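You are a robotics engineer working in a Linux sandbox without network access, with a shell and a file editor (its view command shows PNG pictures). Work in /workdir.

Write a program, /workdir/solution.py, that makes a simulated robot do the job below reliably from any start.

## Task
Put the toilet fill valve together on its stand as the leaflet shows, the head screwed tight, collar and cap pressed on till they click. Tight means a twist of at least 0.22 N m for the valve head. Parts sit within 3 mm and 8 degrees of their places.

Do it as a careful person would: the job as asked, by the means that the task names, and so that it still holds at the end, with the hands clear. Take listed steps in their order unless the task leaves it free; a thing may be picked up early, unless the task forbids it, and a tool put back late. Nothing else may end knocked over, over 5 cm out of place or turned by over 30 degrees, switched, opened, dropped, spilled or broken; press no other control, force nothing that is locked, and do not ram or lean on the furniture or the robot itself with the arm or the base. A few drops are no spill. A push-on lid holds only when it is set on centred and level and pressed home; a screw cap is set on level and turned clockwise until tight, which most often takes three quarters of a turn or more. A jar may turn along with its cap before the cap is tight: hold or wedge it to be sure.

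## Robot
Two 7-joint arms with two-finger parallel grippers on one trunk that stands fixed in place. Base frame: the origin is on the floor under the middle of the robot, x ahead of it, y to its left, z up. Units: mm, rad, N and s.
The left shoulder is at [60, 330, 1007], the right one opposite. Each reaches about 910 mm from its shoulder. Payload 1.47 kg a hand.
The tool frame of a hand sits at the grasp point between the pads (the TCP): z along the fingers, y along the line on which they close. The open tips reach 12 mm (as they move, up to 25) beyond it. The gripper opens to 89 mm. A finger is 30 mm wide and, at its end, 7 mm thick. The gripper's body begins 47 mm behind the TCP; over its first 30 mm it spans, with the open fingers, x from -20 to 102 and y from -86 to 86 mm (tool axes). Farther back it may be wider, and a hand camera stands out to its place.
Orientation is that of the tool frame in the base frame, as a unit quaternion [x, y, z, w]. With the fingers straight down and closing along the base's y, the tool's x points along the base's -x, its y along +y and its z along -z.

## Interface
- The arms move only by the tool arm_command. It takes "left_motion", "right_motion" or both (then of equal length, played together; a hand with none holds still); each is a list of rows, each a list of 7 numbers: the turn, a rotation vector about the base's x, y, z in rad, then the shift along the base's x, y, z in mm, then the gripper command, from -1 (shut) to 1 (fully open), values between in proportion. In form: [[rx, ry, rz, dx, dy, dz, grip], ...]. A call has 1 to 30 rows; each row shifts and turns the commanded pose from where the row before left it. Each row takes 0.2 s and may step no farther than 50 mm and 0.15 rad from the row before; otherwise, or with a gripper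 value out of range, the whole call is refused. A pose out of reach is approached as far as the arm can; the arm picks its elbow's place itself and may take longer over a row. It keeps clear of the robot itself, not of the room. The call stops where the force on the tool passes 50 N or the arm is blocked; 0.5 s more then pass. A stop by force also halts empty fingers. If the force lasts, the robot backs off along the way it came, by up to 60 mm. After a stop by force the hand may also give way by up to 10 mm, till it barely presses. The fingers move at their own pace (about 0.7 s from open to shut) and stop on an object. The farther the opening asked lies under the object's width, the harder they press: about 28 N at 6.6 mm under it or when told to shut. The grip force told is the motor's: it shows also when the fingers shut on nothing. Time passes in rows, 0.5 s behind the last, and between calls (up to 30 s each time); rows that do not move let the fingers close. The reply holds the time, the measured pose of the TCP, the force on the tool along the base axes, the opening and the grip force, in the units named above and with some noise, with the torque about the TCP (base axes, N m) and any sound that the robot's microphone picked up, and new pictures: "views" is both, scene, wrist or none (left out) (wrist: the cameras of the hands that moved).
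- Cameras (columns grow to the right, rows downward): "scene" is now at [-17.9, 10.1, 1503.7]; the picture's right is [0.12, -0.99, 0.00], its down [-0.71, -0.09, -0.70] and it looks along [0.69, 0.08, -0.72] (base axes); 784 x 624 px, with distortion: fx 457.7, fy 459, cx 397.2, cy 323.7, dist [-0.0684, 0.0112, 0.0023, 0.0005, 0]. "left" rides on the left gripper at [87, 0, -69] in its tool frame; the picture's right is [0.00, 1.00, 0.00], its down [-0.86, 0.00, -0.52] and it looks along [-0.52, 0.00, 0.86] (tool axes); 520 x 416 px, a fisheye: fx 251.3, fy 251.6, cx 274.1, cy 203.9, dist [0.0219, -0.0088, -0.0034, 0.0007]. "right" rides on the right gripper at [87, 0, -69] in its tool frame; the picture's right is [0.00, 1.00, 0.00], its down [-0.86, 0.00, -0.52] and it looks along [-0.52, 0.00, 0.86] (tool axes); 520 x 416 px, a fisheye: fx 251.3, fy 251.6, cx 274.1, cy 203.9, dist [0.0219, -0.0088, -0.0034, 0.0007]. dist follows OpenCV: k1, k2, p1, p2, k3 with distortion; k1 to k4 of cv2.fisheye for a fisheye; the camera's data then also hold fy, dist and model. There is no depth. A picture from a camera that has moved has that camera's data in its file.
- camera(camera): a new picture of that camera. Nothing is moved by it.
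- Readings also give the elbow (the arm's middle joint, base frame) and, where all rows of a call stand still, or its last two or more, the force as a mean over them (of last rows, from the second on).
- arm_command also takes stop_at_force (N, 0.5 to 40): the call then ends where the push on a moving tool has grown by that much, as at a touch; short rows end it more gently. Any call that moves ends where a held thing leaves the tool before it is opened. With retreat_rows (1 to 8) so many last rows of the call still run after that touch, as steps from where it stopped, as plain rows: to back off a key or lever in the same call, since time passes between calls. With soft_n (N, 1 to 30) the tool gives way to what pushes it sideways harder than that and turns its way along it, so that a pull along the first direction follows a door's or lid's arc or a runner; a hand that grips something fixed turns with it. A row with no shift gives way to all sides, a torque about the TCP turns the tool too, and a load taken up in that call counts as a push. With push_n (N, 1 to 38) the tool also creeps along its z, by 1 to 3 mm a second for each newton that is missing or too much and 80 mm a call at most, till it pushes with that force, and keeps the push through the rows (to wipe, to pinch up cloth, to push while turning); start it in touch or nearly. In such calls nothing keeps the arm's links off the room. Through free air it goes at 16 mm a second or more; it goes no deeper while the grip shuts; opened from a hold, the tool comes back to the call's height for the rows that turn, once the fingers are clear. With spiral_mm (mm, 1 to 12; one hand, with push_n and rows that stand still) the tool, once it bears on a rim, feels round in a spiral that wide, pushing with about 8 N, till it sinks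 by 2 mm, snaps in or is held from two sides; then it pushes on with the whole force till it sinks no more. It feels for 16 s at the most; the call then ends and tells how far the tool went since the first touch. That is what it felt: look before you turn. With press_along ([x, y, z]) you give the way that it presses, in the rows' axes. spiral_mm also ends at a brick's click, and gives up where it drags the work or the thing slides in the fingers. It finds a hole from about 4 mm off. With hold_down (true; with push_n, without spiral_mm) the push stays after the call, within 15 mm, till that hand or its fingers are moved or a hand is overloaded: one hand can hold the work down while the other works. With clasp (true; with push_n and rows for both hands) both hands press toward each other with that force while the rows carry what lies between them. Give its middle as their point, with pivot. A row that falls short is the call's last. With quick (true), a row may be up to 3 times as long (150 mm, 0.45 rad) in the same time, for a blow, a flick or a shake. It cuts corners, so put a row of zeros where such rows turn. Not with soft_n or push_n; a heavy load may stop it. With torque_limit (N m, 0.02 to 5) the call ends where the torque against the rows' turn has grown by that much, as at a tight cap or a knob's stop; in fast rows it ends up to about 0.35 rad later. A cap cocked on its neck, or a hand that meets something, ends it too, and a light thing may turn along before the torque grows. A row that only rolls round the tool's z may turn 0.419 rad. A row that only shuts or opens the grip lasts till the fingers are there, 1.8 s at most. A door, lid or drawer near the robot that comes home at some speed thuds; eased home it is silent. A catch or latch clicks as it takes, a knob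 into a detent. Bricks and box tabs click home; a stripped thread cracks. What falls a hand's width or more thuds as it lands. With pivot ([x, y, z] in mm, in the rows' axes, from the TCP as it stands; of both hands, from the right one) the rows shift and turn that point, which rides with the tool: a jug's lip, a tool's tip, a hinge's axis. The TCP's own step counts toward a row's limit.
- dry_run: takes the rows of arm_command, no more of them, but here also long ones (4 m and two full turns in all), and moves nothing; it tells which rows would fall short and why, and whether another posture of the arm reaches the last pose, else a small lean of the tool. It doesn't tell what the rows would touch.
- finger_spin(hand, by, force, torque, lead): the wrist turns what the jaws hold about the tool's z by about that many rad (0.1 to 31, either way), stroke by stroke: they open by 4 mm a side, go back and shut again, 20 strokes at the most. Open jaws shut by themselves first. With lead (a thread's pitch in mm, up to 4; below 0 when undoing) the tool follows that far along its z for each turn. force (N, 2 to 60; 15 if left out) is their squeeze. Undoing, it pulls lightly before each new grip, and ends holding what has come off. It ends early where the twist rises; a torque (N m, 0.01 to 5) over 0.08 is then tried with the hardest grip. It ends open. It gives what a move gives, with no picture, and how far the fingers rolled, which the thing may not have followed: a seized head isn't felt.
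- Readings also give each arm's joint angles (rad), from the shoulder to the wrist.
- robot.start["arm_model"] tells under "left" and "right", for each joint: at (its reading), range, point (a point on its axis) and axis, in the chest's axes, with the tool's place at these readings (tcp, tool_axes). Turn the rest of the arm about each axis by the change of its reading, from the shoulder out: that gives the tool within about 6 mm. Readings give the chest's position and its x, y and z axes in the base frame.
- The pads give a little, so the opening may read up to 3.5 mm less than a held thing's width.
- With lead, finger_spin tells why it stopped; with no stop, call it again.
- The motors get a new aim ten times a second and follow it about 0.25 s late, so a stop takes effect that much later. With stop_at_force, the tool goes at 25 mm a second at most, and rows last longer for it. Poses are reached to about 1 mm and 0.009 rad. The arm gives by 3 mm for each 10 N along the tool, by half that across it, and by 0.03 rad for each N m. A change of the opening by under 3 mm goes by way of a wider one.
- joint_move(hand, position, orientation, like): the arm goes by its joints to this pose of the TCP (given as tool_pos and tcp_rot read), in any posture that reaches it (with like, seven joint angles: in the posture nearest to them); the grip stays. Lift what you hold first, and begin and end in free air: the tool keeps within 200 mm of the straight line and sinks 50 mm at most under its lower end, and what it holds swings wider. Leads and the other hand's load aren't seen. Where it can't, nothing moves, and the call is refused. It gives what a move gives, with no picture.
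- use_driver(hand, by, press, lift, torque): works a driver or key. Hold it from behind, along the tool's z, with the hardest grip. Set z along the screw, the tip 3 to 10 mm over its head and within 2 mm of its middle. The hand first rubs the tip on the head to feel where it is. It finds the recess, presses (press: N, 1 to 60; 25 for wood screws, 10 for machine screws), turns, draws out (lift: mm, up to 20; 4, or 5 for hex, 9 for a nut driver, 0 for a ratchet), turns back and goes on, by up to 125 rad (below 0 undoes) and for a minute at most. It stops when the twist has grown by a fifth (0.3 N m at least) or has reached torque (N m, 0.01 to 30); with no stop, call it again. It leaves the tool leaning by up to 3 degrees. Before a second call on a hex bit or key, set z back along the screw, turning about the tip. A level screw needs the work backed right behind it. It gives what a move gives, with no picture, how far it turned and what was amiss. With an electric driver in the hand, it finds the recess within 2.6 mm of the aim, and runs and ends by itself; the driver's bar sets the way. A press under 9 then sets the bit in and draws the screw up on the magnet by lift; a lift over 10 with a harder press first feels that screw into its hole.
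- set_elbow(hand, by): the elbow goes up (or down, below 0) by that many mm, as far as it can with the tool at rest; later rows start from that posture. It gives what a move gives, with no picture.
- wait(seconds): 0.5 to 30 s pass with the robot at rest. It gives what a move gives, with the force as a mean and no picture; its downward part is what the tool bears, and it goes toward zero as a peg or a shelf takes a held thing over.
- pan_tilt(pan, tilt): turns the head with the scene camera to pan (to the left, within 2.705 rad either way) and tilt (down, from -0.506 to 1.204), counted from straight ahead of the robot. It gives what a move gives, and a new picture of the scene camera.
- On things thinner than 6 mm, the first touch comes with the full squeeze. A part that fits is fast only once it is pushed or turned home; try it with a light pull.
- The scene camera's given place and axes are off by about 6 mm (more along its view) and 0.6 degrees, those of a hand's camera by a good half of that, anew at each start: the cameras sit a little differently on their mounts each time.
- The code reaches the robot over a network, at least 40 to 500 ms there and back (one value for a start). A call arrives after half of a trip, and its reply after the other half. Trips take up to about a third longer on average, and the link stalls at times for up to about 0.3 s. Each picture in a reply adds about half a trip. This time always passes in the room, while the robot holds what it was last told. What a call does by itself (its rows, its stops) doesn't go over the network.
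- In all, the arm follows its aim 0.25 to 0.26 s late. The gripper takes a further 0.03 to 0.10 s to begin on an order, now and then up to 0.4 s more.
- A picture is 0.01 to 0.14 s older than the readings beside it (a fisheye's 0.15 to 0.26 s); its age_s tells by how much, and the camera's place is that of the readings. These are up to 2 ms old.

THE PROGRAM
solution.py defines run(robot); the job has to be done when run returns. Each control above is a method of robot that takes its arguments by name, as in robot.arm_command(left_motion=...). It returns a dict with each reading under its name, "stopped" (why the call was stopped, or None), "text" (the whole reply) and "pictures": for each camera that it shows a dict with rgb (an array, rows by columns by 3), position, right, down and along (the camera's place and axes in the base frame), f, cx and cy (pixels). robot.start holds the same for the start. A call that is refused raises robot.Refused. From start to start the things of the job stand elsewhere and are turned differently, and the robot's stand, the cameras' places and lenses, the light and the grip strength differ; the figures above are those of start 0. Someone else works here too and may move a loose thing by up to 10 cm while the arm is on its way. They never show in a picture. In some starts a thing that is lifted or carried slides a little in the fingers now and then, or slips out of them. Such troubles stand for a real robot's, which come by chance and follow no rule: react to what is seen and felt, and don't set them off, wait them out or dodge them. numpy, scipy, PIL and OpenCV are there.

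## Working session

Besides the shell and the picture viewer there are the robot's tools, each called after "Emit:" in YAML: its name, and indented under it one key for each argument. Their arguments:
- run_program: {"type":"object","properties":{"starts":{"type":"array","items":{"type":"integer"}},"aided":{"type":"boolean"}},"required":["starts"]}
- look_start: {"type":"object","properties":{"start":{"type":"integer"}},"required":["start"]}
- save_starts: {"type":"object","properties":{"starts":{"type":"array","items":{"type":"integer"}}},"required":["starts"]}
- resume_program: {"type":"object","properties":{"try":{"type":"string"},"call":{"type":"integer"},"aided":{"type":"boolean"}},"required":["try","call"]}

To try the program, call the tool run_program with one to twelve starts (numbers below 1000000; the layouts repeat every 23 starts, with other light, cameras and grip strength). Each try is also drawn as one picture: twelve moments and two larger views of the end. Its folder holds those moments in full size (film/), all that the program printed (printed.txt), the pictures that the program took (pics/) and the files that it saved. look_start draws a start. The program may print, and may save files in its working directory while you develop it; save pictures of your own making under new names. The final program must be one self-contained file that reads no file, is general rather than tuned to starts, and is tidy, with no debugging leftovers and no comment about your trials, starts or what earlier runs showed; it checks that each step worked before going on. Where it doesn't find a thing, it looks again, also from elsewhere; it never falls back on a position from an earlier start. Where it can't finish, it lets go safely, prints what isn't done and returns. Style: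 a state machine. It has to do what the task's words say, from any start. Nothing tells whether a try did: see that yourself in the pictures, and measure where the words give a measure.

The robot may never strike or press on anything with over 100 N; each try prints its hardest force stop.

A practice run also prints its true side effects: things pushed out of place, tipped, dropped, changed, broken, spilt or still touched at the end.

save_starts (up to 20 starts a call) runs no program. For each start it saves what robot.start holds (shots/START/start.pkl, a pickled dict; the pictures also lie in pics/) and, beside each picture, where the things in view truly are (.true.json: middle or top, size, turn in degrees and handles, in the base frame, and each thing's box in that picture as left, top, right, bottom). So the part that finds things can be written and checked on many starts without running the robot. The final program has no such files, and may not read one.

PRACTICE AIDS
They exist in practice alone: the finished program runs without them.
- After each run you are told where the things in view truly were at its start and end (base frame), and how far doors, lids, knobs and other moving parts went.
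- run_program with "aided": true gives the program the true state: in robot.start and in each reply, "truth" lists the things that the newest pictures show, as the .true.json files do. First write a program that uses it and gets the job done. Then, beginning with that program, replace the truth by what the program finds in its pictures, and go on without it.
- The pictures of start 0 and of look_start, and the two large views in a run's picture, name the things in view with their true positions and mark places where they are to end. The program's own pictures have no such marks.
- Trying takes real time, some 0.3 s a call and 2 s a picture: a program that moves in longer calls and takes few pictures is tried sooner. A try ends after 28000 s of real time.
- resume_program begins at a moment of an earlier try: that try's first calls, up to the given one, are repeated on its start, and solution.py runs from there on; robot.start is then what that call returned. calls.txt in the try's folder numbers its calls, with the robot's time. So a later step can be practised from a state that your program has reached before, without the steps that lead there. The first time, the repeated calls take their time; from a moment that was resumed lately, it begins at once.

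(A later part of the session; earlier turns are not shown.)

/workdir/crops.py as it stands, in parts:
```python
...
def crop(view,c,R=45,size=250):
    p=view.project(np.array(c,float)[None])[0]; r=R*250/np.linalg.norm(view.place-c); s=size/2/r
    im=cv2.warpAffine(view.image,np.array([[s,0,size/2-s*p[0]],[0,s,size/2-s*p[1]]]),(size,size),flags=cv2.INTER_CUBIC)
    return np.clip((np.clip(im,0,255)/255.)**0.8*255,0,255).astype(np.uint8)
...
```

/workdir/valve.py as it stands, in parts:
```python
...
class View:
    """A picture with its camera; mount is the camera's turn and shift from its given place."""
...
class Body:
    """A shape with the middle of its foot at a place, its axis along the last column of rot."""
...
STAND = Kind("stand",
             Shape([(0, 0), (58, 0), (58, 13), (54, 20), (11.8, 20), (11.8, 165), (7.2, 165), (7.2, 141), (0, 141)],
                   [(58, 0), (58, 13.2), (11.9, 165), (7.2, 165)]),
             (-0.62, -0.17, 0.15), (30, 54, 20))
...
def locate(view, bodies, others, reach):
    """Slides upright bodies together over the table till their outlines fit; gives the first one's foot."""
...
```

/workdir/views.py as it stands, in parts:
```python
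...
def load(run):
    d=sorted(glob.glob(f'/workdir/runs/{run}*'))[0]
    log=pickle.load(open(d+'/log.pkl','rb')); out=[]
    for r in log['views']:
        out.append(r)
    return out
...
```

Emit:
run_program:
  starts: [500,501,502,503,504,505,506,507,508,509,510,511]

```text
start 500: the program ran to its end; ended at 907 s after 459 calls; force stops 0; side effects: none; picture: runs/049_start500/film.png
truly, at the start (base frame, mm): valve stand middle [697.0, -15.0, 822.0], turned -83.0 degrees; cone washer middle [603.0, 92.0, 747.0], turned 12.0 degrees; float cup middle [730.0, 127.0, 765.0], turned 85.0 degrees; inlet filter middle [543.0, -1.0, 755.0], turned 159.0 degrees; valve seal middle [595.0, 18.0, 749.0], turned -128.0 degrees; lock collar middle [607.0, 203.0, 748.0], turned -63.0 degrees; valve head middle [665.0, -139.0, 757.0], turned 74.0 degrees; valve cap middle [815.0, -257.0, 754.0], turned 27.0 degrees; filter holder middle [595.0, -165.0, 748.0], turned -90.0 degrees
truly, at the end (base frame, mm): valve stand middle [697.0, -14.0, 822.0], turned -83.0 degrees; cone washer middle [697.0, -14.0, 767.0], turned 8.0 degrees; float cup middle [697.0, -14.0, 816.0], turned 74.0 degrees; inlet filter middle [697.0, -13.0, 899.0], turned 165.0 degrees; valve seal middle [698.0, -14.0, 928.0], turned -135.0 degrees; valve head middle [697.0, -14.0, 909.0], turned 64.0 degrees; valve cap middle [697.0, -14.0, 930.0], turned 47.0 degrees
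The valve head has taken a twist of 0.36 N m.
The fill valve is put together.

start 501: the program ran to its end; ended at 653 s after 425 calls; force stops 0; side effects: none; picture: runs/049_start501/film.png
truly, at the start (base frame, mm): valve stand middle [706.0, 126.0, 822.0], turned 179.0 degrees; cone washer middle [609.0, 238.0, 747.0], turned 135.0 degrees; float cup middle [734.0, -75.0, 765.0], turned 116.0 degrees; inlet filter middle [660.0, -116.0, 755.0], turned -159.0 degrees; valve seal middle [663.0, 7.0, 749.0], turned 59.0 degrees; lock collar middle [689.0, 249.0, 748.0], turned -125.0 degrees; valve head middle [610.0, -207.0, 757.0], turned 54.0 degrees; valve cap middle [584.0, 112.0, 754.0], turned 129.0 degrees; filter holder middle [595.0, -65.0, 748.0], turned -90.0 degrees
truly, at the end (base frame, mm): valve stand middle [705.0, 127.0, 822.0], turned 178.0 degrees; cone washer middle [705.0, 126.0, 767.0], turned 133.0 degrees; float cup middle [704.0, 127.0, 816.0], turned 128.0 degrees; valve head middle [705.0, 127.0, 909.0], turned 60.0 degrees; valve cap middle [705.0, 127.0, 930.0], turned 135.0 degrees
The valve head has taken a twist of 0.36 N m.
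The fill valve is put together.

start 502: the program ran to its end; ended at 724 s after 455 calls; force stops 0; side effects: none; picture: runs/049_start502/film.png
truly, at the start (base frame, mm): valve stand middle [571.0, -443.0, 822.0], turned -137.0 degrees; cone washer middle [649.0, -324.0, 747.0], turned 120.0 degrees; float cup middle [743.0, -241.0, 765.0], turned 59.0 degrees; inlet filter middle [292.0, -553.0, 755.0], turned 107.0 degrees; valve seal middle [527.0, -303.0, 749.0], turned 33.0 degrees; lock collar middle [678.0, -146.0, 748.0], turned -99.0 degrees; valve head middle [436.0, -535.0, 757.0], turned -177.0 degrees; valve cap middle [443.0, -665.0, 754.0], turned -125.0 degrees; filter holder middle [410.0, -431.0, 748.0], turned -135.0 degrees
truly, at the end (base frame, mm): valve stand middle [602.0, -489.0, 822.0], turned -137.0 degrees; cone washer middle [601.0, -489.0, 767.0], turned 142.0 degrees; float cup middle [601.0, -488.0, 816.0], turned 35.0 degrees; valve seal middle [601.0, -489.0, 928.0], turned 15.0 degrees; lock collar middle [602.0, -489.0, 783.0], turned -132.0 degrees; valve head middle [602.0, -489.0, 909.0], turned 177.0 degrees; valve cap middle [602.0, -489.0, 930.0], turned -99.0 degrees
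The valve head has taken a twist of 0.35 N m.
Setback: the right arm was stopped: stopped (right hand): the held thing left the tool; the commanded pose is now the measured one.
The fill valve is put together.

start 503: the program ran to its end; ended at 684 s after 440 calls; force stops 0; side effects: none; picture: runs/049_start503/film.png
truly, at the start (base frame, mm): valve stand middle [682.0, -16.0, 822.0], turned 123.0 degrees; cone washer middle [617.0, 143.0, 747.0], turned -122.0 degrees; float cup middle [734.0, 132.0, 765.0], turned 95.0 degrees; inlet filter middle [584.0, -320.0, 755.0], turned -94.0 degrees; valve seal middle [560.0, 74.0, 749.0], turned -139.0 degrees; lock collar middle [644.0, 298.0, 748.0], turned -140.0 degrees; valve head middle [790.0, -266.0, 757.0], turned -100.0 degrees; valve cap middle [680.0, -191.0, 754.0], turned -10.0 degrees; filter holder middle [595.0, -165.0, 748.0], turned -90.0 degrees
truly, at the end (base frame, mm): valve stand middle [604.0, -51.0, 822.0], turned 123.0 degrees; cone washer middle [603.0, -52.0, 767.0], turned -140.0 degrees; float cup middle [604.0, -51.0, 816.0], turned 76.0 degrees; inlet filter middle [604.0, -51.0, 899.0], turned -75.0 degrees; valve head middle [604.0, -51.0, 909.0], turned -95.0 degrees; valve cap middle [604.0, -51.0, 930.0], turned 5.0 degrees
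The valve head has taken a twist of 0.36 N m.
The fill valve is put together.

start 504: the program ran to its end; ended at 676 s after 440 calls; force stops 0; side effects: none; picture: runs/049_start504/film.png
truly, at the start (base frame, mm): valve stand middle [698.0, -89.0, 822.0], turned -94.0 degrees; cone washer middle [717.0, 97.0, 747.0], turned 73.0 degrees; float cup middle [678.0, 262.0, 765.0], turned -114.0 degrees; inlet filter middle [746.0, -213.0, 755.0], turned -29.0 degrees; valve seal middle [648.0, -324.0, 749.0], turned 1.0 degrees; lock collar middle [584.0, 107.0, 748.0], turned -175.0 degrees; valve head middle [668.0, -226.0, 757.0], turned -149.0 degrees; valve cap middle [688.0, 18.0, 754.0], turned 76.0 degrees; filter holder middle [595.0, -165.0, 748.0], turned -90.0 degrees
truly, at the end (base frame, mm): valve stand middle [699.0, -88.0, 822.0], turned -98.0 degrees; cone washer middle [698.0, -87.0, 767.0], turned 64.0 degrees; float cup middle [698.0, -87.0, 816.0], turned -143.0 degrees; valve head middle [699.0, -88.0, 909.0], turned -162.0 degrees; valve cap middle [699.0, -88.0, 930.0], turned 70.0 degrees
The valve head has taken a twist of 0.37 N m.
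The fill valve is put together.

start 505: the program ran to its end; ended at 722 s after 445 calls; force stops 0; side effects: none; picture: runs/049_start505/film.png
truly, at the start (base frame, mm): valve stand middle [699.0, 53.0, 822.0], turned -94.0 degrees; cone washer middle [639.0, 164.0, 747.0], turned 160.0 degrees; float cup middle [822.0, -87.0, 765.0], turned -59.0 degrees; inlet filter middle [731.0, -77.0, 755.0], turned -176.0 degrees; valve seal middle [610.0, -247.0, 749.0], turned -125.0 degrees; lock collar middle [730.0, 158.0, 748.0], turned 124.0 degrees; valve head middle [582.0, -158.0, 757.0], turned 144.0 degrees; valve cap middle [702.0, -209.0, 754.0], turned 75.0 degrees; filter holder middle [595.0, -65.0, 748.0], turned -90.0 degrees
truly, at the end (base frame, mm): valve stand middle [698.0, 53.0, 822.0], turned -96.0 degrees; cone washer middle [698.0, 53.0, 767.0], turned 148.0 degrees; float cup middle [698.0, 54.0, 816.0], turned -48.0 degrees; lock collar middle [698.0, 53.0, 783.0], turned 113.0 degrees; valve head middle [698.0, 53.0, 909.0], turned 135.0 degrees; valve cap middle [698.0, 53.0, 930.0], turned 91.0 degrees
The valve head has taken a twist of 0.36 N m.
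The fill valve is put together.

start 506: the program ran to its end; ended at 686 s after 439 calls; force stops 0; side effects: none; picture: runs/049_start506/film.png
truly, at the start (base frame, mm): valve stand middle [697.0, 56.0, 822.0], turned -92.0 degrees; cone washer middle [589.0, 47.0, 747.0], turned -15.0 degrees; float cup middle [624.0, 206.0, 765.0], turned -72.0 degrees; inlet filter middle [687.0, -225.0, 755.0], turned 175.0 degrees; valve seal middle [676.0, -101.0, 749.0], turned -119.0 degrees; lock collar middle [668.0, 313.0, 748.0], turned -157.0 degrees; valve head middle [703.0, -171.0, 757.0], turned -6.0 degrees; valve cap middle [830.0, -9.0, 754.0], turned 2.0 degrees; filter holder middle [595.0, -65.0, 748.0], turned -90.0 degrees
truly, at the end (base frame, mm): valve stand middle [696.0, 56.0, 822.0], turned -94.0 degrees; cone washer middle [696.0, 55.0, 767.0], turned -21.0 degrees; float cup middle [696.0, 56.0, 816.0], turned -86.0 degrees; valve seal middle [696.0, 56.0, 928.0], turned -108.0 degrees; lock collar middle [696.0, 56.0, 783.0], turned 179.0 degrees; valve head middle [696.0, 56.0, 909.0], turned -10.0 degrees; valve cap middle [696.0, 56.0, 930.0], turned 11.0 degrees
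The valve head has taken a twist of 0.37 N m.
The fill valve is put together.

start 507: the program ran to its end; ended at 789 s after 448 calls; force stops 0; side effects: none; picture: runs/049_start507/film.png
truly, at the start (base frame, mm): valve stand middle [724.0, -128.0, 822.0], turned 124.0 degrees; cone washer middle [600.0, 75.0, 747.0], turned 0.0 degrees; float cup middle [709.0, 205.0, 765.0], turned 38.0 degrees; inlet filter middle [596.0, 12.0, 755.0], turned -98.0 degrees; valve seal middle [652.0, -313.0, 749.0], turned -4.0 degrees; lock collar middle [599.0, 214.0, 748.0], turned 60.0 degrees; valve head middle [767.0, -282.0, 757.0], turned -157.0 degrees; valve cap middle [570.0, -273.0, 754.0], turned -115.0 degrees; filter holder middle [595.0, -165.0, 748.0], turned -90.0 degrees
truly, at the end (base frame, mm): valve stand middle [724.0, -128.0, 822.0], turned 120.0 degrees; cone washer middle [724.0, -129.0, 767.0], turned -15.0 degrees; float cup middle [724.0, -128.0, 816.0], turned 10.0 degrees; inlet filter middle [725.0, -128.0, 899.0], turned -103.0 degrees; valve seal middle [724.0, -127.0, 928.0], turned 12.0 degrees; lock collar middle [724.0, -128.0, 783.0], turned 33.0 degrees; valve head middle [724.0, -128.0, 909.0], turned -169.0 degrees; valve cap middle [724.0, -128.0, 930.0], turned -104.0 degrees
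The valve head has taken a twist of 0.39 N m.
The fill valve is put together.

start 508: the program ran to its end; ended at 761 s after 463 calls; force stops 0; side effects: none; picture: runs/049_start508/film.png
truly, at the start (base frame, mm): valve stand middle [702.0, 113.0, 822.0], turned -1.0 degrees; cone washer middle [706.0, 323.0, 747.0], turned -12.0 degrees; float cup middle [582.0, 18.0, 765.0], turned 82.0 degrees; inlet filter middle [559.0, 99.0, 755.0], turned -14.0 degrees; valve seal middle [701.0, -86.0, 749.0], turned -101.0 degrees; lock collar middle [618.0, 297.0, 748.0], turned -138.0 degrees; valve head middle [616.0, -201.0, 757.0], turned -174.0 degrees; valve cap middle [856.0, -80.0, 754.0], turned 126.0 degrees; filter holder middle [595.0, -65.0, 748.0], turned -90.0 degrees
truly, at the end (base frame, mm): valve stand middle [702.0, 114.0, 822.0], turned -2.0 degrees; cone washer middle [703.0, 114.0, 767.0], turned -40.0 degrees; float cup middle [703.0, 114.0, 816.0], turned 93.0 degrees; valve seal middle [702.0, 114.0, 928.0], turned -86.0 degrees; lock collar middle [702.0, 114.0, 783.0], turned -155.0 degrees; valve head middle [702.0, 114.0, 909.0], turned -169.0 degrees; valve cap middle [702.0, 114.0, 930.0], turned 143.0 degrees
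The valve head has taken a twist of 0.38 N m.
The fill valve is put together.

start 509: the program ran to its end; ended at 772 s after 467 calls; force stops 0; side effects: none; picture: runs/049_start509/film.png
truly, at the start (base frame, mm): valve stand middle [708.0, -30.0, 822.0], turned -95.0 degrees; cone washer middle [650.0, 237.0, 747.0], turned -116.0 degrees; float cup middle [656.0, 120.0, 765.0], turned 4.0 degrees; inlet filter middle [726.0, 113.0, 755.0], turned 4.0 degrees; valve seal middle [574.0, -297.0, 749.0], turned -77.0 degrees; lock collar middle [601.0, -47.0, 748.0], turned -86.0 degrees; valve head middle [602.0, -204.0, 757.0], turned -138.0 degrees; valve cap middle [755.0, -189.0, 754.0], turned 174.0 degrees; filter holder middle [595.0, -115.0, 748.0], turned -90.0 degrees
truly, at the end (base frame, mm): valve stand middle [709.0, -29.0, 822.0], turned -97.0 degrees; cone washer middle [709.0, -29.0, 767.0], turned -137.0 degrees; float cup middle [709.0, -30.0, 816.0], turned -7.0 degrees; valve seal middle [709.0, -29.0, 928.0], turned -56.0 degrees; lock collar middle [709.0, -29.0, 783.0], turned -56.0 degrees; valve head middle [709.0, -29.0, 909.0], turned -143.0 degrees; valve cap middle [709.0, -29.0, 930.0], turned -172.0 degrees
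The valve head has taken a twist of 0.38 N m.
The fill valve is put together.

start 510: the program ran to its end; ended at 673 s after 446 calls; force stops 0; side effects: none; picture: runs/049_start510/film.png
truly, at the start (base frame, mm): valve stand middle [698.0, 82.0, 822.0], turned -90.0 degrees; cone washer middle [524.0, 44.0, 747.0], turned -45.0 degrees; float cup middle [576.0, 141.0, 765.0], turned -40.0 degrees; inlet filter middle [655.0, 196.0, 755.0], turned 130.0 degrees; valve seal middle [710.0, -128.0, 749.0], turned -88.0 degrees; lock collar middle [817.0, 9.0, 748.0], turned 131.0 degrees; valve head middle [702.0, -199.0, 757.0], turned 98.0 degrees; valve cap middle [593.0, -252.0, 754.0], turned 122.0 degrees; filter holder middle [595.0, -65.0, 748.0], turned -90.0 degrees
truly, at the end (base frame, mm): valve stand middle [698.0, 82.0, 822.0], turned -92.0 degrees; cone washer middle [699.0, 82.0, 767.0], turned -52.0 degrees; float cup middle [699.0, 83.0, 816.0], turned -52.0 degrees; lock collar middle [698.0, 82.0, 783.0], turned 138.0 degrees; valve head middle [698.0, 82.0, 909.0], turned 79.0 degrees; valve cap middle [698.0, 82.0, 930.0], turned 147.0 degrees
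The valve head has taken a twist of 0.36 N m.
The fill valve is put together.

start 511: the program ran to its end; ended at 747 s after 434 calls; force stops 0; side effects: none; picture: runs/049_start511/film.png
truly, at the start (base frame, mm): valve stand middle [662.0, -14.0, 822.0], turned -175.0 degrees; cone washer middle [633.0, 304.0, 747.0], turned 98.0 degrees; float cup middle [658.0, 145.0, 765.0], turned 167.0 degrees; inlet filter middle [754.0, -69.0, 755.0], turned -120.0 degrees; valve seal middle [698.0, -122.0, 749.0], turned 92.0 degrees; lock collar middle [560.0, -14.0, 748.0], turned -95.0 degrees; valve head middle [697.0, -271.0, 757.0], turned 5.0 degrees; valve cap middle [637.0, -189.0, 754.0], turned -151.0 degrees; filter holder middle [595.0, -115.0, 748.0], turned -90.0 degrees
truly, at the end (base frame, mm): valve stand middle [663.0, -14.0, 822.0], turned -177.0 degrees; cone washer middle [663.0, -14.0, 767.0], turned 76.0 degrees; float cup middle [662.0, -15.0, 816.0], turned 154.0 degrees; lock collar middle [663.0, -14.0, 783.0], turned -102.0 degrees; valve head middle [663.0, -14.0, 909.0], turned 6.0 degrees; valve cap middle [663.0, -14.0, 930.0], turned -139.0 degrees
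The valve head has taken a twist of 0.36 N m.
The fill valve is put together.
```

```bash
cd /workdir; md5sum solution.py valve.py runs/049_start500/solution.py; ls runs | tail -13; ls runs/049_start502 runs/049_start502/film; for d in runs/049_*; do echo "$d: $(tr '\n' '|' < $d/printed.txt | cut -c1-200)"; done; head -20 runs/049_start502/calls.txt
```

```text
a88e2d9fc29738d44012197be5c23027  solution.py
a88e2d9fc29738d44012197be5c23027  valve.py
a88e2d9fc29738d44012197be5c23027  runs/049_start500/solution.py
048_start80
049_start500
049_start501
049_start502
049_start503
049_start504
049_start505
049_start506
049_start507
049_start508
049_start509
049_start510
049_start511
runs/049_start502:
calls.txt
film
film.png
pics
printed.txt
solution.py

runs/049_start502/film:
00_0s.png
01_32s.png
02_57s.png
03_96s.png
04_144s.png
05_182s.png
06_255s.png
07_317s.png
08_441s.png
09_583s.png
10_648s.png
11_724s.png
runs/049_start500: The valve head has taken a twist of 0.36 N m.|The fill valve is put together.|
runs/049_start501: The valve head has taken a twist of 0.36 N m.|The fill valve is put together.|
runs/049_start502: The valve head has taken a twist of 0.35 N m.|Setback: the right arm was stopped: stopped (right hand): the held thing left the tool; the commanded pose is now the measured one.|The fill valve is put 
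runs/049_start503: The valve head has taken a twist of 0.36 N m.|The fill valve is put together.|
runs/049_start504: The valve head has taken a twist of 0.37 N m.|The fill valve is put together.|
runs/049_start505: The valve head has taken a twist of 0.36 N m.|The fill valve is put together.|
runs/049_start506: The valve head has taken a twist of 0.37 N m.|The fill valve is put together.|
runs/049_start507: The valve head has taken a twist of 0.39 N m.|The fill valve is put together.|
runs/049_start508: The valve head has taken a twist of 0.38 N m.|The fill valve is put together.|
runs/049_start509: The valve head has taken a twist of 0.38 N m.|The fill valve is put together.|
runs/049_start510: The valve head has taken a twist of 0.36 N m.|The fill valve is put together.|
runs/049_start511: The valve head has taken a twist of 0.36 N m.|The fill valve is put together.|
1 2.6 s set_elbow
2 6.0 s joint_move
3 8.0 s joint_move
4 9.1 s set_elbow
5 12.8 s joint_move
6 14.7 s joint_move
7 14.8 s camera
8 18.1 s arm_command
9 20.8 s joint_move
10 21.8 s wait
11 21.9 s camera
12 25.0 s joint_move
13 26.1 s wait
14 26.1 s camera
15 30.9 s joint_move
16 32.0 s wait
17 32.0 s camera
18 34.1 s arm_command
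19 36.5 s joint_move
20 38.6 s joint_move
```

View /workdir/runs/049_start502/film.png

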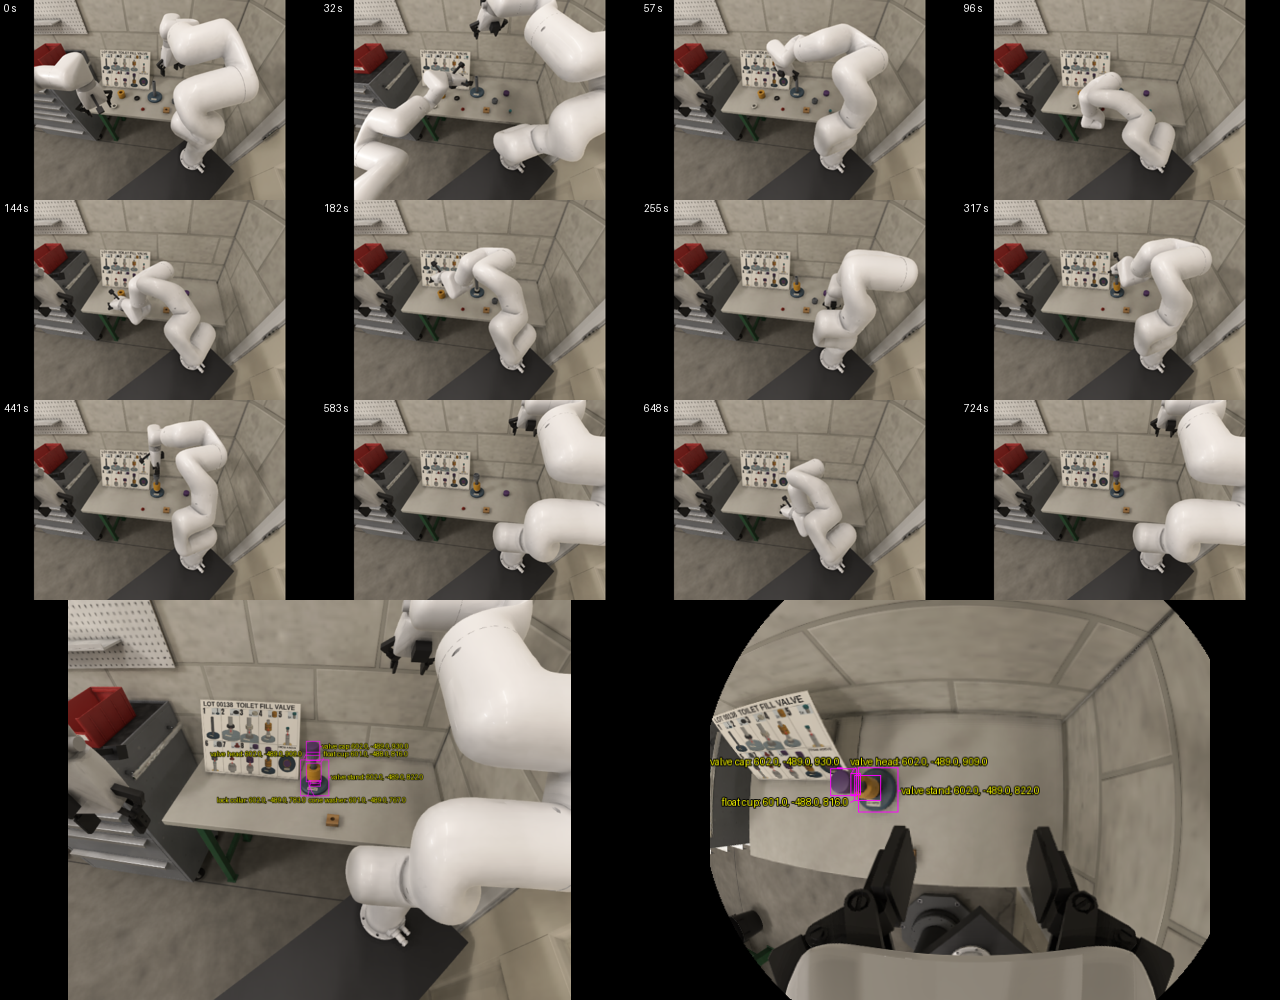

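```bash
cd /workdir; export OMP_NUM_THREADS=1; ls runs/049_start502/pics | head -8; ls runs/049_start502/pics | wc -l; f=$(ls runs/049_start502/pics/*right*.json | sed -n 3p); cat $f; echo; cat mont.py
```

```text
000_left.json
000_left.png
000_right.json
000_right.png
000_scene.json
000_scene.png
009_scene.json
009_scene.png
122
{"position": [530.5, -468.8, 1120.4], "right": [-0.2835, -0.959, 0.0006], "down": [-0.9276, 0.2741, -0.2537], "along": [0.2432, -0.0725, -0.9673], "f": 251.3, "cx": 274.1, "cy": 203.9, "fy": 251.6, "dist": [0.0219, -0.0088, -0.0034, 0.0007], "model": "fisheye", "age_s": 0.201}
import sys
from PIL import Image
def mont(files,out,cols=3,scale=1,rot=False,crop=None):
    ims=[Image.open(f).convert('RGB') for f in files]
    if crop: ims=[i.crop(crop) for i in ims]
    if rot: ims=[i.rotate(180) for i in ims]
    ims=[i.resize((int(i.width*scale),int(i.height*scale)),Image.LANCZOS) for i in ims]
    w=max(i.width for i in ims);h=max(i.height for i in ims)
    W=Image.new('RGB',(w*cols,h*((len(ims)+cols-1)//cols)))
    for k,i in enumerate(ims): W.paste(i,((k%cols)*w,(k//cols)*h))
    W.save(out)
```

```bash
cd /workdir; python3 - <<'E'
from PIL import Image, ImageDraw
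import glob
W=Image.new('RGB',(4*392,3*312))
for i,d in enumerate(sorted(glob.glob('runs/049_*'))):
    im=Image.open(sorted(glob.glob(d+'/film/*.png'))[-1]).convert('RGB')
    w,h=im.size
    im=im.crop((w*0.2,h*0.15,w*0.8,h*0.75)).resize((392,312),Image.LANCZOS)
    ImageDraw.Draw(im).text((4,4),d[-3:],fill=(255,0,0))
    W.paste(im,(i%4*392,i//4*312))
W.save('ends049.png'); print(w,h)
E
```

```text
640 400
```

View /workdir/ends049.png

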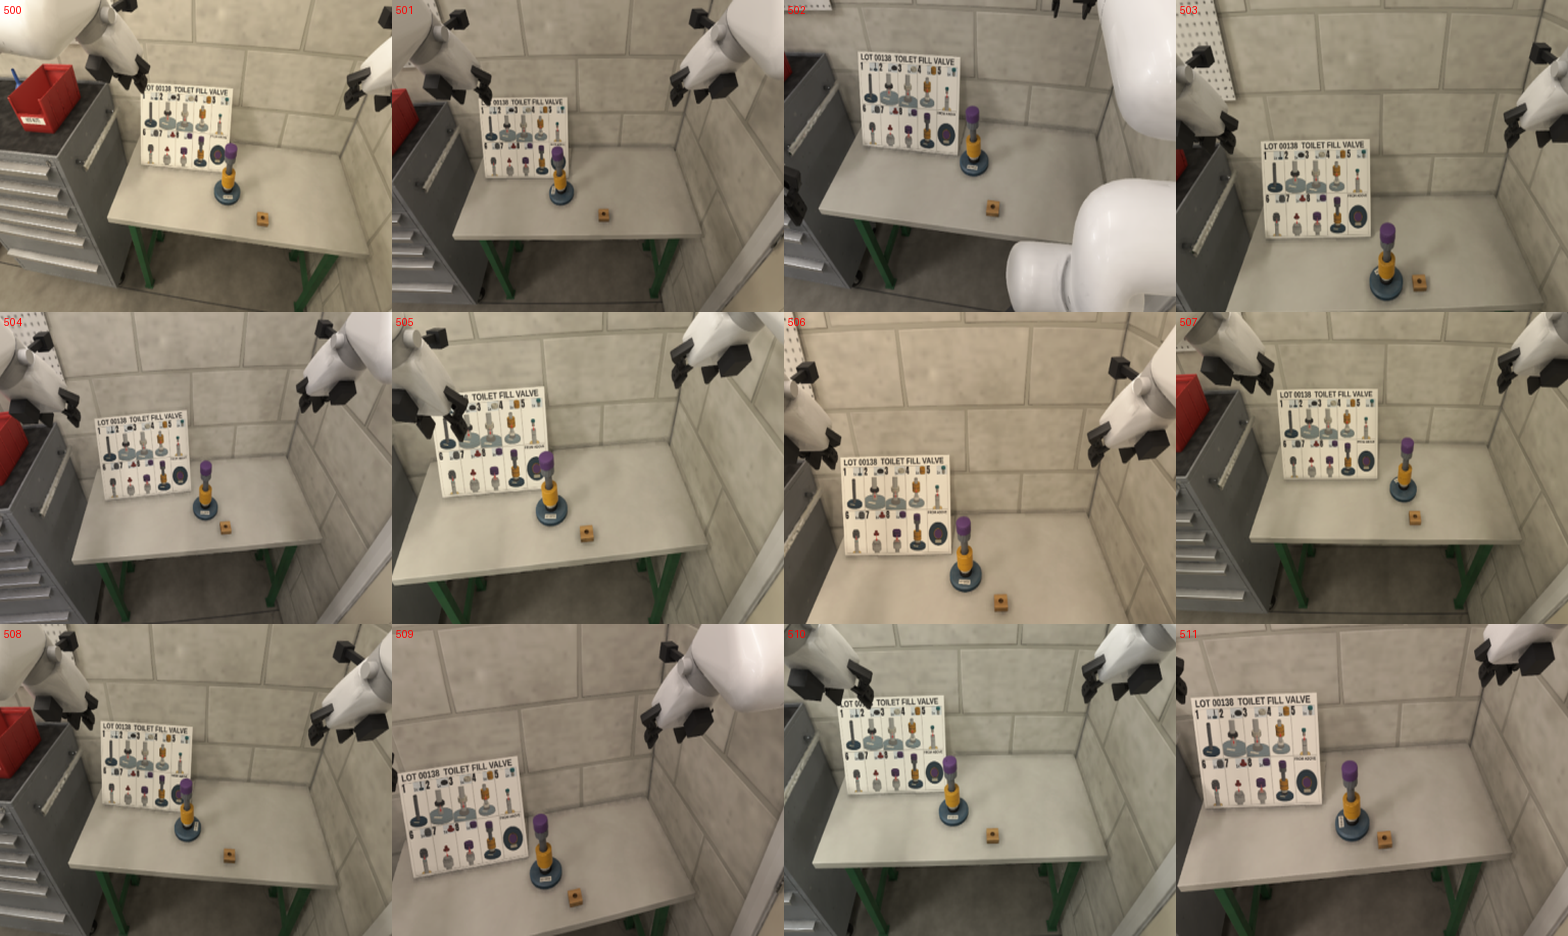

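```bash
cd /workdir; export OMP_NUM_THREADS=1; cat > trace_stand.py <<'E'
import sys,json,glob,numpy as np
from PIL import Image
from valve import *
np.set_printoptions(precision=0,suppress=True)
for run,a,b in (('049_start502',(571,-443),(602,-489)),('049_start503',(682,-16),(604,-51))):
    print(run)
    for f in sorted(glob.glob(f'runs/{run}/pics/*.json'))[:34]:
        if 'scene' in f or 'true' in f: continue
        p=json.load(open(f)); p['rgb']=np.array(Image.open(f[:-5]+'.png').convert('RGB'))
        v=View(p); s=[]
        for xy in (a,b):
            foot,sup=locate(v,[Body(STAND.shape,np.array([*xy,740.]))],(),8); s.append(round(sup,2))
        print('  ',f.split('/')[-1][:-5],'camera',v.place,'fit at old/new place',s)
E
python3 trace_stand.py
```

```text
049_start502
   000_left camera [ 374.  -49. 1076.] fit at old/new place [0.59, 0.15]
   000_right camera [ 351. -468. 1128.] fit at old/new place [0.55, 0.31]
   014_left camera [ 558.  -58. 1120.] fit at old/new place [0.66, 0.23]
   018_left camera [ 410. -195. 1120.] fit at old/new place [0.68, 0.21]
   022_left camera [ 555. -365. 1070.] fit at old/new place [0.2, 0.73]
   028_right camera [ 417. -667. 1120.] fit at old/new place [0.25, 0.62]
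   032_right camera [ 530. -469. 1120.] fit at old/new place [0.18, 0.77]
   035_right camera [ 539. -468. 1073.] fit at old/new place [0.14, 0.69]
   039_right camera [ 564. -510. 1073.] fit at old/new place [0.04, 0.77]
   043_right camera [ 582. -446. 1073.] fit at old/new place [0.26, 0.75]
   047_right camera [ 552. -439. 1070.] fit at old/new place [0.31, 0.7]
   051_right camera [ 533. -499. 1071.] fit at old/new place [0.1, 0.71]
   054_right camera [ 544. -470. 1059.] fit at old/new place [0.14, 0.68]
   059_right camera [ 626. -304. 1047.] fit at old/new place [0.07, 0.73]
   066_right camera [ 621. -303.  910.] fit at old/new place [0.23, 0.68]
   077_right camera [ 532. -392. 1059.] fit at old/new place [0.18, 0.71]
   094_right camera [ 474. -451. 1059.] fit at old/new place [0.17, 0.69]
   099_right camera [ 651. -156. 1048.] fit at old/new place [0.0, 0.0]
   105_right camera [ 644. -155.  914.] fit at old/new place [0.0, 0.0]
   115_right camera [ 532. -391. 1059.] fit at old/new place [0.21, 0.7]
   129_right camera [ 472. -451. 1059.] fit at old/new place [0.21, 0.67]
   134_right camera [ 716. -244. 1048.] fit at old/new place [0.0, 0.0]
   140_right camera [ 711. -243.  930.] fit at old/new place [0.0, 0.0]
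   152_right camera [ 535. -393. 1076.] fit at old/new place [0.22, 0.67]
   168_right camera [ 476. -452. 1075.] fit at old/new place [0.22, 0.76]
   174_right camera [ 355. -610. 1008.] fit at old/new place [0.0, 0.94]
   180_right camera [ 355. -613.  893.] fit at old/new place [0.0, 0.0]
   191_right camera [ 613. -442. 1040.] fit at old/new place [0.12, 0.77]
   207_right camera [ 592. -497. 1040.] fit at old/new place [0.0, 0.52]
   214_right camera [ 437. -535. 1050.] fit at old/new place [0.13, 0.56]
   220_right camera [ 437. -534.  922.] fit at old/new place [0.0, 0.72]
   228_right camera [ 510. -460. 1069.] fit at old/new place [0.22, 0.55]
049_start503
   000_left camera [ 343.  173. 1125.] fit at old/new place [0.29, 0.16]
   000_right camera [ 267. -166. 1166.] fit at old/new place [0.65, 0.36]
   014_left camera [ 551.  300. 1120.] fit at old/new place [0.67, 0.0]
   018_left camera [ 594.   38. 1120.] fit at old/new place [0.87, 0.14]
   021_left camera [ 629.   16. 1072.] fit at old/new place [0.04, 0.88]
   027_right camera [ 550. -320. 1121.] fit at old/new place [0.34, 0.77]
   032_right camera [ 504. -104. 1120.] fit at old/new place [0.36, 0.88]
   035_right camera [ 544.  -84. 1073.] fit at old/new place [0.1, 0.77]
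   039_right camera [ 590.  -98. 1072.] fit at old/new place [0.25, 0.82]
   043_right camera [ 559.  -38. 1073.] fit at old/new place [0.28, 0.87]
   047_right camera [ 533.  -54. 1070.] fit at old/new place [0.26, 0.78]
   051_right camera [ 560. -109. 1071.] fit at old/new place [0.28, 0.83]
   055_right camera [ 549.  -81. 1059.] fit at old/new place [0.25, 0.8]
   060_left camera [ 548.  -12. 1072.] fit at old/new place [0.19, 0.75]
   064_left camera [ 558.  -59. 1072.] fit at old/new place [0.16, 0.8]
   068_left camera [ 596.   -5. 1072.] fit at old/new place [0.13, 0.64]
   072_left camera [ 569.   11. 1069.] fit at old/new place [0.14, 0.93]
   076_left camera [ 534.  -39. 1070.] fit at old/new place [0.21, 0.93]
   079_left camera [ 553.  -15. 1058.] fit at old/new place [0.2, 0.9]
   085_left camera [ 586.  153. 1048.] fit at old/new place [0.13, 0.72]
   091_left camera [585. 153. 911.] fit at old/new place [0.0, 0.73]
   100_left camera [ 571.   62. 1058.] fit at old/new place [0.06, 0.64]
   117_left camera [ 496.   25. 1060.] fit at old/new place [0.1, 0.9]
   121_left camera [ 611.  299. 1048.] fit at old/new place [0.0, 0.87]
   127_left camera [611. 300. 914.] fit at old/new place [0.0, 0.0]
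   139_left camera [ 571.   59. 1059.] fit at old/new place [0.07, 0.59]
   141_left camera [ 571.   59. 1059.] fit at old/new place [0.06, 0.62]
   154_left camera [ 495.   25. 1061.] fit at old/new place [0.11, 0.93]
   159_left camera [ 703.  141. 1048.] fit at old/new place [0.2, 0.24]
   165_left camera [702. 142. 930.] fit at old/new place [0.22, 0.68]
   176_left camera [ 572.   62. 1076.] fit at old/new place [0.11, 0.67]
   191_left camera [ 495.   25. 1074.] fit at old/new place [0.08, 0.87]
```

Emit:
run_program:
  starts: [512,513,514,515,516,517,518,519,520,521,522,523]

```text
start 512: the program ran to its end; ended at 808 s after 464 calls; force stops 0; side effects: none; picture: runs/050_start512/film.png
truly, at the start (base frame, mm): valve stand middle [699.0, -78.0, 822.0], turned -171.0 degrees; cone washer middle [834.0, -61.0, 747.0], turned -150.0 degrees; float cup middle [685.0, 187.0, 765.0], turned -147.0 degrees; inlet filter middle [565.0, 86.0, 755.0], turned -29.0 degrees; valve seal middle [588.0, -78.0, 749.0], turned -31.0 degrees; lock collar middle [570.0, 252.0, 748.0], turned 160.0 degrees; valve head middle [552.0, -244.0, 757.0], turned 69.0 degrees; valve cap middle [737.0, -359.0, 754.0], turned 72.0 degrees; filter holder middle [595.0, -165.0, 748.0], turned -90.0 degrees
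truly, at the end (base frame, mm): valve stand middle [699.0, -79.0, 822.0], turned -178.0 degrees; cone washer middle [698.0, -79.0, 767.0], turned 171.0 degrees; float cup middle [699.0, -78.0, 816.0], turned -172.0 degrees; valve seal middle [698.0, -78.0, 928.0], turned -35.0 degrees; lock collar middle [699.0, -79.0, 783.0], turned 126.0 degrees; valve head middle [699.0, -79.0, 909.0], turned 39.0 degrees; valve cap middle [699.0, -79.0, 930.0], turned 97.0 degrees
The valve head has taken a twist of 0.37 N m.
The fill valve is put together.

start 513: the program ran to its end; ended at 667 s after 439 calls; force stops 0; side effects: none; picture: runs/050_start513/film.png
truly, at the start (base frame, mm): valve stand middle [704.0, 74.0, 822.0], turned -84.0 degrees; cone washer middle [597.0, 47.0, 747.0], turned 95.0 degrees; float cup middle [638.0, 212.0, 765.0], turned -87.0 degrees; inlet filter middle [669.0, -170.0, 755.0], turned 89.0 degrees; valve seal middle [552.0, 222.0, 749.0], turned 35.0 degrees; lock collar middle [549.0, 117.0, 748.0], turned -108.0 degrees; valve head middle [719.0, -280.0, 757.0], turned -128.0 degrees; valve cap middle [876.0, -90.0, 754.0], turned -175.0 degrees; filter holder middle [595.0, -65.0, 748.0], turned -90.0 degrees
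truly, at the end (base frame, mm): valve stand middle [703.0, 74.0, 822.0], turned -86.0 degrees; cone washer middle [703.0, 75.0, 767.0], turned 90.0 degrees; float cup middle [704.0, 75.0, 816.0], turned -104.0 degrees; valve seal middle [703.0, 74.0, 928.0], turned 26.0 degrees; valve head middle [703.0, 74.0, 909.0], turned -121.0 degrees; valve cap middle [703.0, 74.0, 930.0], turned -161.0 degrees
The valve head has taken a twist of 0.36 N m.
The fill valve is put together.

start 514: the program ran to its end; ended at 839 s after 457 calls; force stops 0; side effects: none; picture: runs/050_start514/film.png
truly, at the start (base frame, mm): valve stand middle [699.0, 62.0, 822.0], turned -93.0 degrees; cone washer middle [700.0, 191.0, 747.0], turned 49.0 degrees; float cup middle [736.0, -115.0, 765.0], turned 1.0 degrees; inlet filter middle [627.0, 164.0, 755.0], turned -126.0 degrees; valve seal middle [594.0, 26.0, 749.0], turned -32.0 degrees; lock collar middle [698.0, 272.0, 748.0], turned -48.0 degrees; valve head middle [638.0, -208.0, 757.0], turned -94.0 degrees; valve cap middle [840.0, -160.0, 754.0], turned 20.0 degrees; filter holder middle [595.0, -65.0, 748.0], turned -90.0 degrees
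truly, at the end (base frame, mm): valve stand middle [699.0, 62.0, 822.0], turned -95.0 degrees; cone washer middle [699.0, 61.0, 767.0], turned 27.0 degrees; float cup middle [700.0, 62.0, 816.0], turned 9.0 degrees; valve seal middle [699.0, 62.0, 928.0], turned -25.0 degrees; lock collar middle [699.0, 62.0, 783.0], turned -69.0 degrees; valve head middle [699.0, 62.0, 909.0], turned -96.0 degrees; valve cap middle [699.0, 62.0, 930.0], turned 40.0 degrees
The valve head has taken a twist of 0.38 N m.
The fill valve is put together.

start 515: the program ran to its end; ended at 722 s after 446 calls; force stops 0; side effects: none; picture: runs/050_start515/film.png
truly, at the start (base frame, mm): valve stand middle [713.0, 64.0, 822.0], turned -180.0 degrees; cone washer middle [603.0, 94.0, 747.0], turned 19.0 degrees; float cup middle [654.0, 186.0, 765.0], turned -108.0 degrees; inlet filter middle [546.0, -171.0, 755.0], turned -117.0 degrees; valve seal middle [719.0, -169.0, 749.0], turned -162.0 degrees; lock collar middle [573.0, 234.0, 748.0], turned -146.0 degrees; valve head middle [730.0, -58.0, 757.0], turned 28.0 degrees; valve cap middle [632.0, -186.0, 754.0], turned -63.0 degrees; filter holder middle [595.0, -65.0, 748.0], turned -90.0 degrees
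truly, at the end (base frame, mm): valve stand middle [713.0, 64.0, 822.0], turned 178.0 degrees; cone washer middle [713.0, 64.0, 767.0], turned 16.0 degrees; float cup middle [714.0, 64.0, 816.0], turned -117.0 degrees; lock collar middle [713.0, 64.0, 783.0], turned -165.0 degrees; valve head middle [713.0, 64.0, 909.0], turned 15.0 degrees; valve cap middle [713.0, 64.0, 930.0], turned -37.0 degrees
Setback: the cone washer is not in the fingers as it should be.
The valve head has taken a twist of 0.37 N m.
The fill valve is put together.

start 516: the program ran to its end; ended at 686 s after 430 calls; force stops 0; side effects: none; picture: runs/050_start516/film.png
truly, at the start (base frame, mm): valve stand middle [576.0, -226.0, 822.0], turned 113.0 degrees; cone washer middle [691.0, 359.0, 747.0], turned 47.0 degrees; float cup middle [645.0, 164.0, 765.0], turned 22.0 degrees; inlet filter middle [715.0, -75.0, 755.0], turned 166.0 degrees; valve seal middle [538.0, -25.0, 749.0], turned 12.0 degrees; lock collar middle [579.0, 47.0, 748.0], turned -151.0 degrees; valve head middle [684.0, 62.0, 757.0], turned -37.0 degrees; valve cap middle [815.0, -102.0, 754.0], turned -117.0 degrees; filter holder middle [595.0, -65.0, 748.0], turned -90.0 degrees
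truly, at the end (base frame, mm): valve stand middle [574.0, -227.0, 822.0], turned 115.0 degrees; cone washer middle [574.0, -226.0, 767.0], turned -1.0 degrees; float cup middle [573.0, -227.0, 816.0], turned -7.0 degrees; lock collar middle [574.0, -227.0, 783.0], turned -168.0 degrees; valve head middle [574.0, -227.0, 909.0], turned -93.0 degrees; valve cap middle [574.0, -227.0, 930.0], turned -134.0 degrees
The valve head has taken a twist of 0.37 N m.
The fill valve is put together.

start 517: the program ran to its end; ended at 697 s after 429 calls; force stops 0; side effects: none; picture: runs/050_start517/film.png
truly, at the start (base frame, mm): valve stand middle [671.0, -56.0, 822.0], turned -91.0 degrees; cone washer middle [656.0, 290.0, 747.0], turned 123.0 degrees; float cup middle [679.0, 80.0, 765.0], turned 131.0 degrees; inlet filter middle [635.0, -194.0, 755.0], turned 24.0 degrees; valve seal middle [771.0, -107.0, 749.0], turned 142.0 degrees; lock collar middle [612.0, 192.0, 748.0], turned -93.0 degrees; valve head middle [556.0, -7.0, 757.0], turned -171.0 degrees; valve cap middle [734.0, -349.0, 754.0], turned 104.0 degrees; filter holder middle [608.0, -213.0, 748.0], turned -72.0 degrees; parts bin middle [768.0, 770.0, 1022.0], turned -90.0 degrees; ten millimeter steel nut middle [838.0, 738.0, 968.0], turned 21.0 degrees; top tool cabinet drawer middle [669.0, 950.0, 872.0], slid to 0.0 (shut 0.0, open 375.0); ten millimeter steel nut middle [835.0, 803.0, 968.0], turned 24.0 degrees
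truly, at the end (base frame, mm): valve stand middle [671.0, -56.0, 822.0], turned -91.0 degrees; cone washer middle [671.0, -56.0, 767.0], turned 77.0 degrees; float cup middle [670.0, -56.0, 816.0], turned 120.0 degrees; valve head middle [671.0, -56.0, 909.0], turned 168.0 degrees; valve cap middle [671.0, -56.0, 930.0], turned 129.0 degrees
truly, parts that move: top tool cabinet drawer slides from 0 (shut) to 375 (open) mm: 0 at the start, 0 to 0 on the way, 0 at the end
The valve head has taken a twist of 0.38 N m.
The fill valve is put together.

start 518: the program ran to its end; ended at 849 s after 492 calls; force stops 0; side effects: none; picture: runs/050_start518/film.png
truly, at the start (base frame, mm): valve stand middle [670.0, -154.0, 822.0], turned -91.0 degrees; cone washer middle [821.0, -185.0, 747.0], turned 128.0 degrees; float cup middle [692.0, 86.0, 765.0], turned 165.0 degrees; inlet filter middle [689.0, -425.0, 755.0], turned 151.0 degrees; valve seal middle [566.0, -123.0, 749.0], turned 43.0 degrees; lock collar middle [712.0, -8.0, 748.0], turned 96.0 degrees; valve head middle [605.0, -5.0, 757.0], turned 62.0 degrees; valve cap middle [796.0, -387.0, 754.0], turned -176.0 degrees; filter holder middle [595.0, -265.0, 748.0], turned -90.0 degrees
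truly, at the end (base frame, mm): valve stand middle [670.0, -155.0, 822.0], turned -93.0 degrees; cone washer middle [669.0, -155.0, 767.0], turned 151.0 degrees; float cup middle [669.0, -156.0, 816.0], turned 151.0 degrees; inlet filter middle [669.0, -155.0, 899.0], turned -177.0 degrees; valve seal middle [670.0, -155.0, 928.0], turned 37.0 degrees; valve head middle [670.0, -155.0, 909.0], turned 26.0 degrees; valve cap middle [670.0, -155.0, 930.0], turned -155.0 degrees
Setback: the right arm was stopped: stopped (right hand): the held thing left the tool; the commanded pose is now the measured one.
Setback: the right arm was stopped: stopped in row 7 (right hand): the held thing left the tool; the commanded pose is now the measured one.
The valve head has taken a twist of 0.37 N m.
The fill valve is put together.

start 519: the program ran to its end; ended at 753 s after 459 calls; force stops 0; side effects: none; picture: runs/050_start519/film.png
truly, at the start (base frame, mm): valve stand middle [704.0, -84.0, 822.0], turned -84.0 degrees; cone washer middle [677.0, 274.0, 747.0], turned 57.0 degrees; float cup middle [688.0, 164.0, 765.0], turned -81.0 degrees; inlet filter middle [571.0, -103.0, 755.0], turned 81.0 degrees; valve seal middle [566.0, -16.0, 749.0], turned -107.0 degrees; lock collar middle [604.0, 59.0, 748.0], turned 140.0 degrees; valve head middle [658.0, -247.0, 757.0], turned -98.0 degrees; valve cap middle [736.0, -237.0, 754.0], turned 89.0 degrees; filter holder middle [595.0, -165.0, 748.0], turned -90.0 degrees
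truly, at the end (base frame, mm): valve stand middle [706.0, -83.0, 822.0], turned -86.0 degrees; cone washer middle [706.0, -84.0, 767.0], turned 28.0 degrees; float cup middle [705.0, -83.0, 816.0], turned -102.0 degrees; inlet filter middle [706.0, -83.0, 899.0], turned 85.0 degrees; valve seal middle [706.0, -84.0, 928.0], turned -118.0 degrees; valve head middle [706.0, -83.0, 909.0], turned -106.0 degrees; valve cap middle [706.0, -83.0, 930.0], turned 101.0 degrees
The valve head has taken a twist of 0.36 N m.
The fill valve is put together.

start 520: the program ran to its end; ended at 775 s after 473 calls; force stops 0; side effects: none; picture: runs/050_start520/film.png
truly, at the start (base frame, mm): valve stand middle [560.0, -446.0, 822.0], turned 127.0 degrees; cone washer middle [615.0, -344.0, 747.0], turned 117.0 degrees; float cup middle [613.0, -167.0, 765.0], turned -7.0 degrees; inlet filter middle [693.0, -305.0, 755.0], turned 144.0 degrees; valve seal middle [410.0, -661.0, 749.0], turned 5.0 degrees; lock collar middle [695.0, -216.0, 748.0], turned 159.0 degrees; valve head middle [370.0, -563.0, 757.0], turned 76.0 degrees; valve cap middle [257.0, -596.0, 754.0], turned 118.0 degrees; filter holder middle [410.0, -431.0, 748.0], turned -135.0 degrees
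truly, at the end (base frame, mm): valve stand middle [561.0, -446.0, 822.0], turned 127.0 degrees; cone washer middle [561.0, -446.0, 767.0], turned 122.0 degrees; float cup middle [560.0, -445.0, 816.0], turned -36.0 degrees; valve seal middle [561.0, -446.0, 928.0], turned 36.0 degrees; lock collar middle [561.0, -446.0, 783.0], turned 135.0 degrees; valve head middle [561.0, -446.0, 909.0], turned 85.0 degrees; valve cap middle [561.0, -446.0, 930.0], turned 158.0 degrees
The valve head has taken a twist of 0.36 N m.
The fill valve is put together.

start 521: the program ran to its end; ended at 789 s after 488 calls; force stops 0; side effects: none; picture: runs/050_start521/film.png
truly, at the start (base frame, mm): valve stand middle [654.0, 73.0, 822.0], turned -12.0 degrees; cone washer middle [701.0, 333.0, 747.0], turned 178.0 degrees; float cup middle [657.0, 204.0, 765.0], turned 98.0 degrees; inlet filter middle [690.0, -30.0, 755.0], turned -174.0 degrees; valve seal middle [746.0, -49.0, 749.0], turned 55.0 degrees; lock collar middle [579.0, 315.0, 748.0], turned 109.0 degrees; valve head middle [665.0, -131.0, 757.0], turned 104.0 degrees; valve cap middle [699.0, -236.0, 754.0], turned -107.0 degrees; filter holder middle [595.0, -65.0, 748.0], turned -90.0 degrees
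truly, at the end (base frame, mm): valve stand middle [654.0, 73.0, 822.0], turned -14.0 degrees; cone washer middle [653.0, 74.0, 767.0], turned 142.0 degrees; float cup middle [653.0, 73.0, 816.0], turned 84.0 degrees; valve seal middle [654.0, 74.0, 928.0], turned 66.0 degrees; valve head middle [654.0, 73.0, 909.0], turned 96.0 degrees; valve cap middle [654.0, 73.0, 930.0], turned -67.0 degrees
The valve head has taken a twist of 0.36 N m.
Setback: the right arm was stopped: stopped (right hand): the held thing left the tool; the commanded pose is now the measured one.
The fill valve is put together.

start 522: the program ran to its end; ended at 819 s after 473 calls; force stops 0; side effects: none; picture: runs/050_start522/film.png
truly, at the start (base frame, mm): valve stand middle [701.0, -31.0, 822.0], turned -83.0 degrees; cone washer middle [817.0, -87.0, 747.0], turned 23.0 degrees; float cup middle [601.0, 95.0, 765.0], turned 90.0 degrees; inlet filter middle [561.0, -94.0, 755.0], turned -25.0 degrees; valve seal middle [685.0, 107.0, 749.0], turned -67.0 degrees; lock collar middle [671.0, 186.0, 748.0], turned -153.0 degrees; valve head middle [682.0, -185.0, 757.0], turned -89.0 degrees; valve cap middle [783.0, -329.0, 754.0], turned -113.0 degrees; filter holder middle [595.0, -165.0, 748.0], turned -90.0 degrees
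truly, at the end (base frame, mm): valve stand middle [701.0, -33.0, 822.0], turned -88.0 degrees; cone washer middle [700.0, -32.0, 767.0], turned 26.0 degrees; float cup middle [700.0, -33.0, 816.0], turned 79.0 degrees; valve head middle [701.0, -33.0, 909.0], turned -104.0 degrees; valve cap middle [701.0, -33.0, 930.0], turned -87.0 degrees
The valve head has taken a twist of 0.37 N m.
The fill valve is put together.

start 523: the program ran to its end; ended at 713 s after 448 calls; force stops 0; side effects: none; picture: runs/050_start523/film.png
truly, at the start (base frame, mm): valve stand middle [697.0, -15.0, 822.0], turned -83.0 degrees; cone washer middle [603.0, 92.0, 747.0], turned 12.0 degrees; float cup middle [730.0, 127.0, 765.0], turned 85.0 degrees; inlet filter middle [543.0, -1.0, 755.0], turned 159.0 degrees; valve seal middle [595.0, 18.0, 749.0], turned -128.0 degrees; lock collar middle [607.0, 203.0, 748.0], turned -63.0 degrees; valve head middle [665.0, -139.0, 757.0], turned 74.0 degrees; valve cap middle [815.0, -257.0, 754.0], turned 27.0 degrees; filter holder middle [595.0, -165.0, 748.0], turned -90.0 degrees
truly, at the end (base frame, mm): valve stand middle [697.0, -15.0, 822.0], turned -82.0 degrees; cone washer middle [697.0, -14.0, 767.0], turned 8.0 degrees; float cup middle [697.0, -14.0, 816.0], turned 74.0 degrees; inlet filter middle [697.0, -14.0, 899.0], turned 165.0 degrees; valve seal middle [696.0, -15.0, 928.0], turned -134.0 degrees; lock collar middle [697.0, -15.0, 783.0], turned -78.0 degrees; valve head middle [697.0, -15.0, 909.0], turned 65.0 degrees; valve cap middle [697.0, -15.0, 930.0], turned 48.0 degrees
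The valve head has taken a twist of 0.37 N m.
The fill valve is put together.
```

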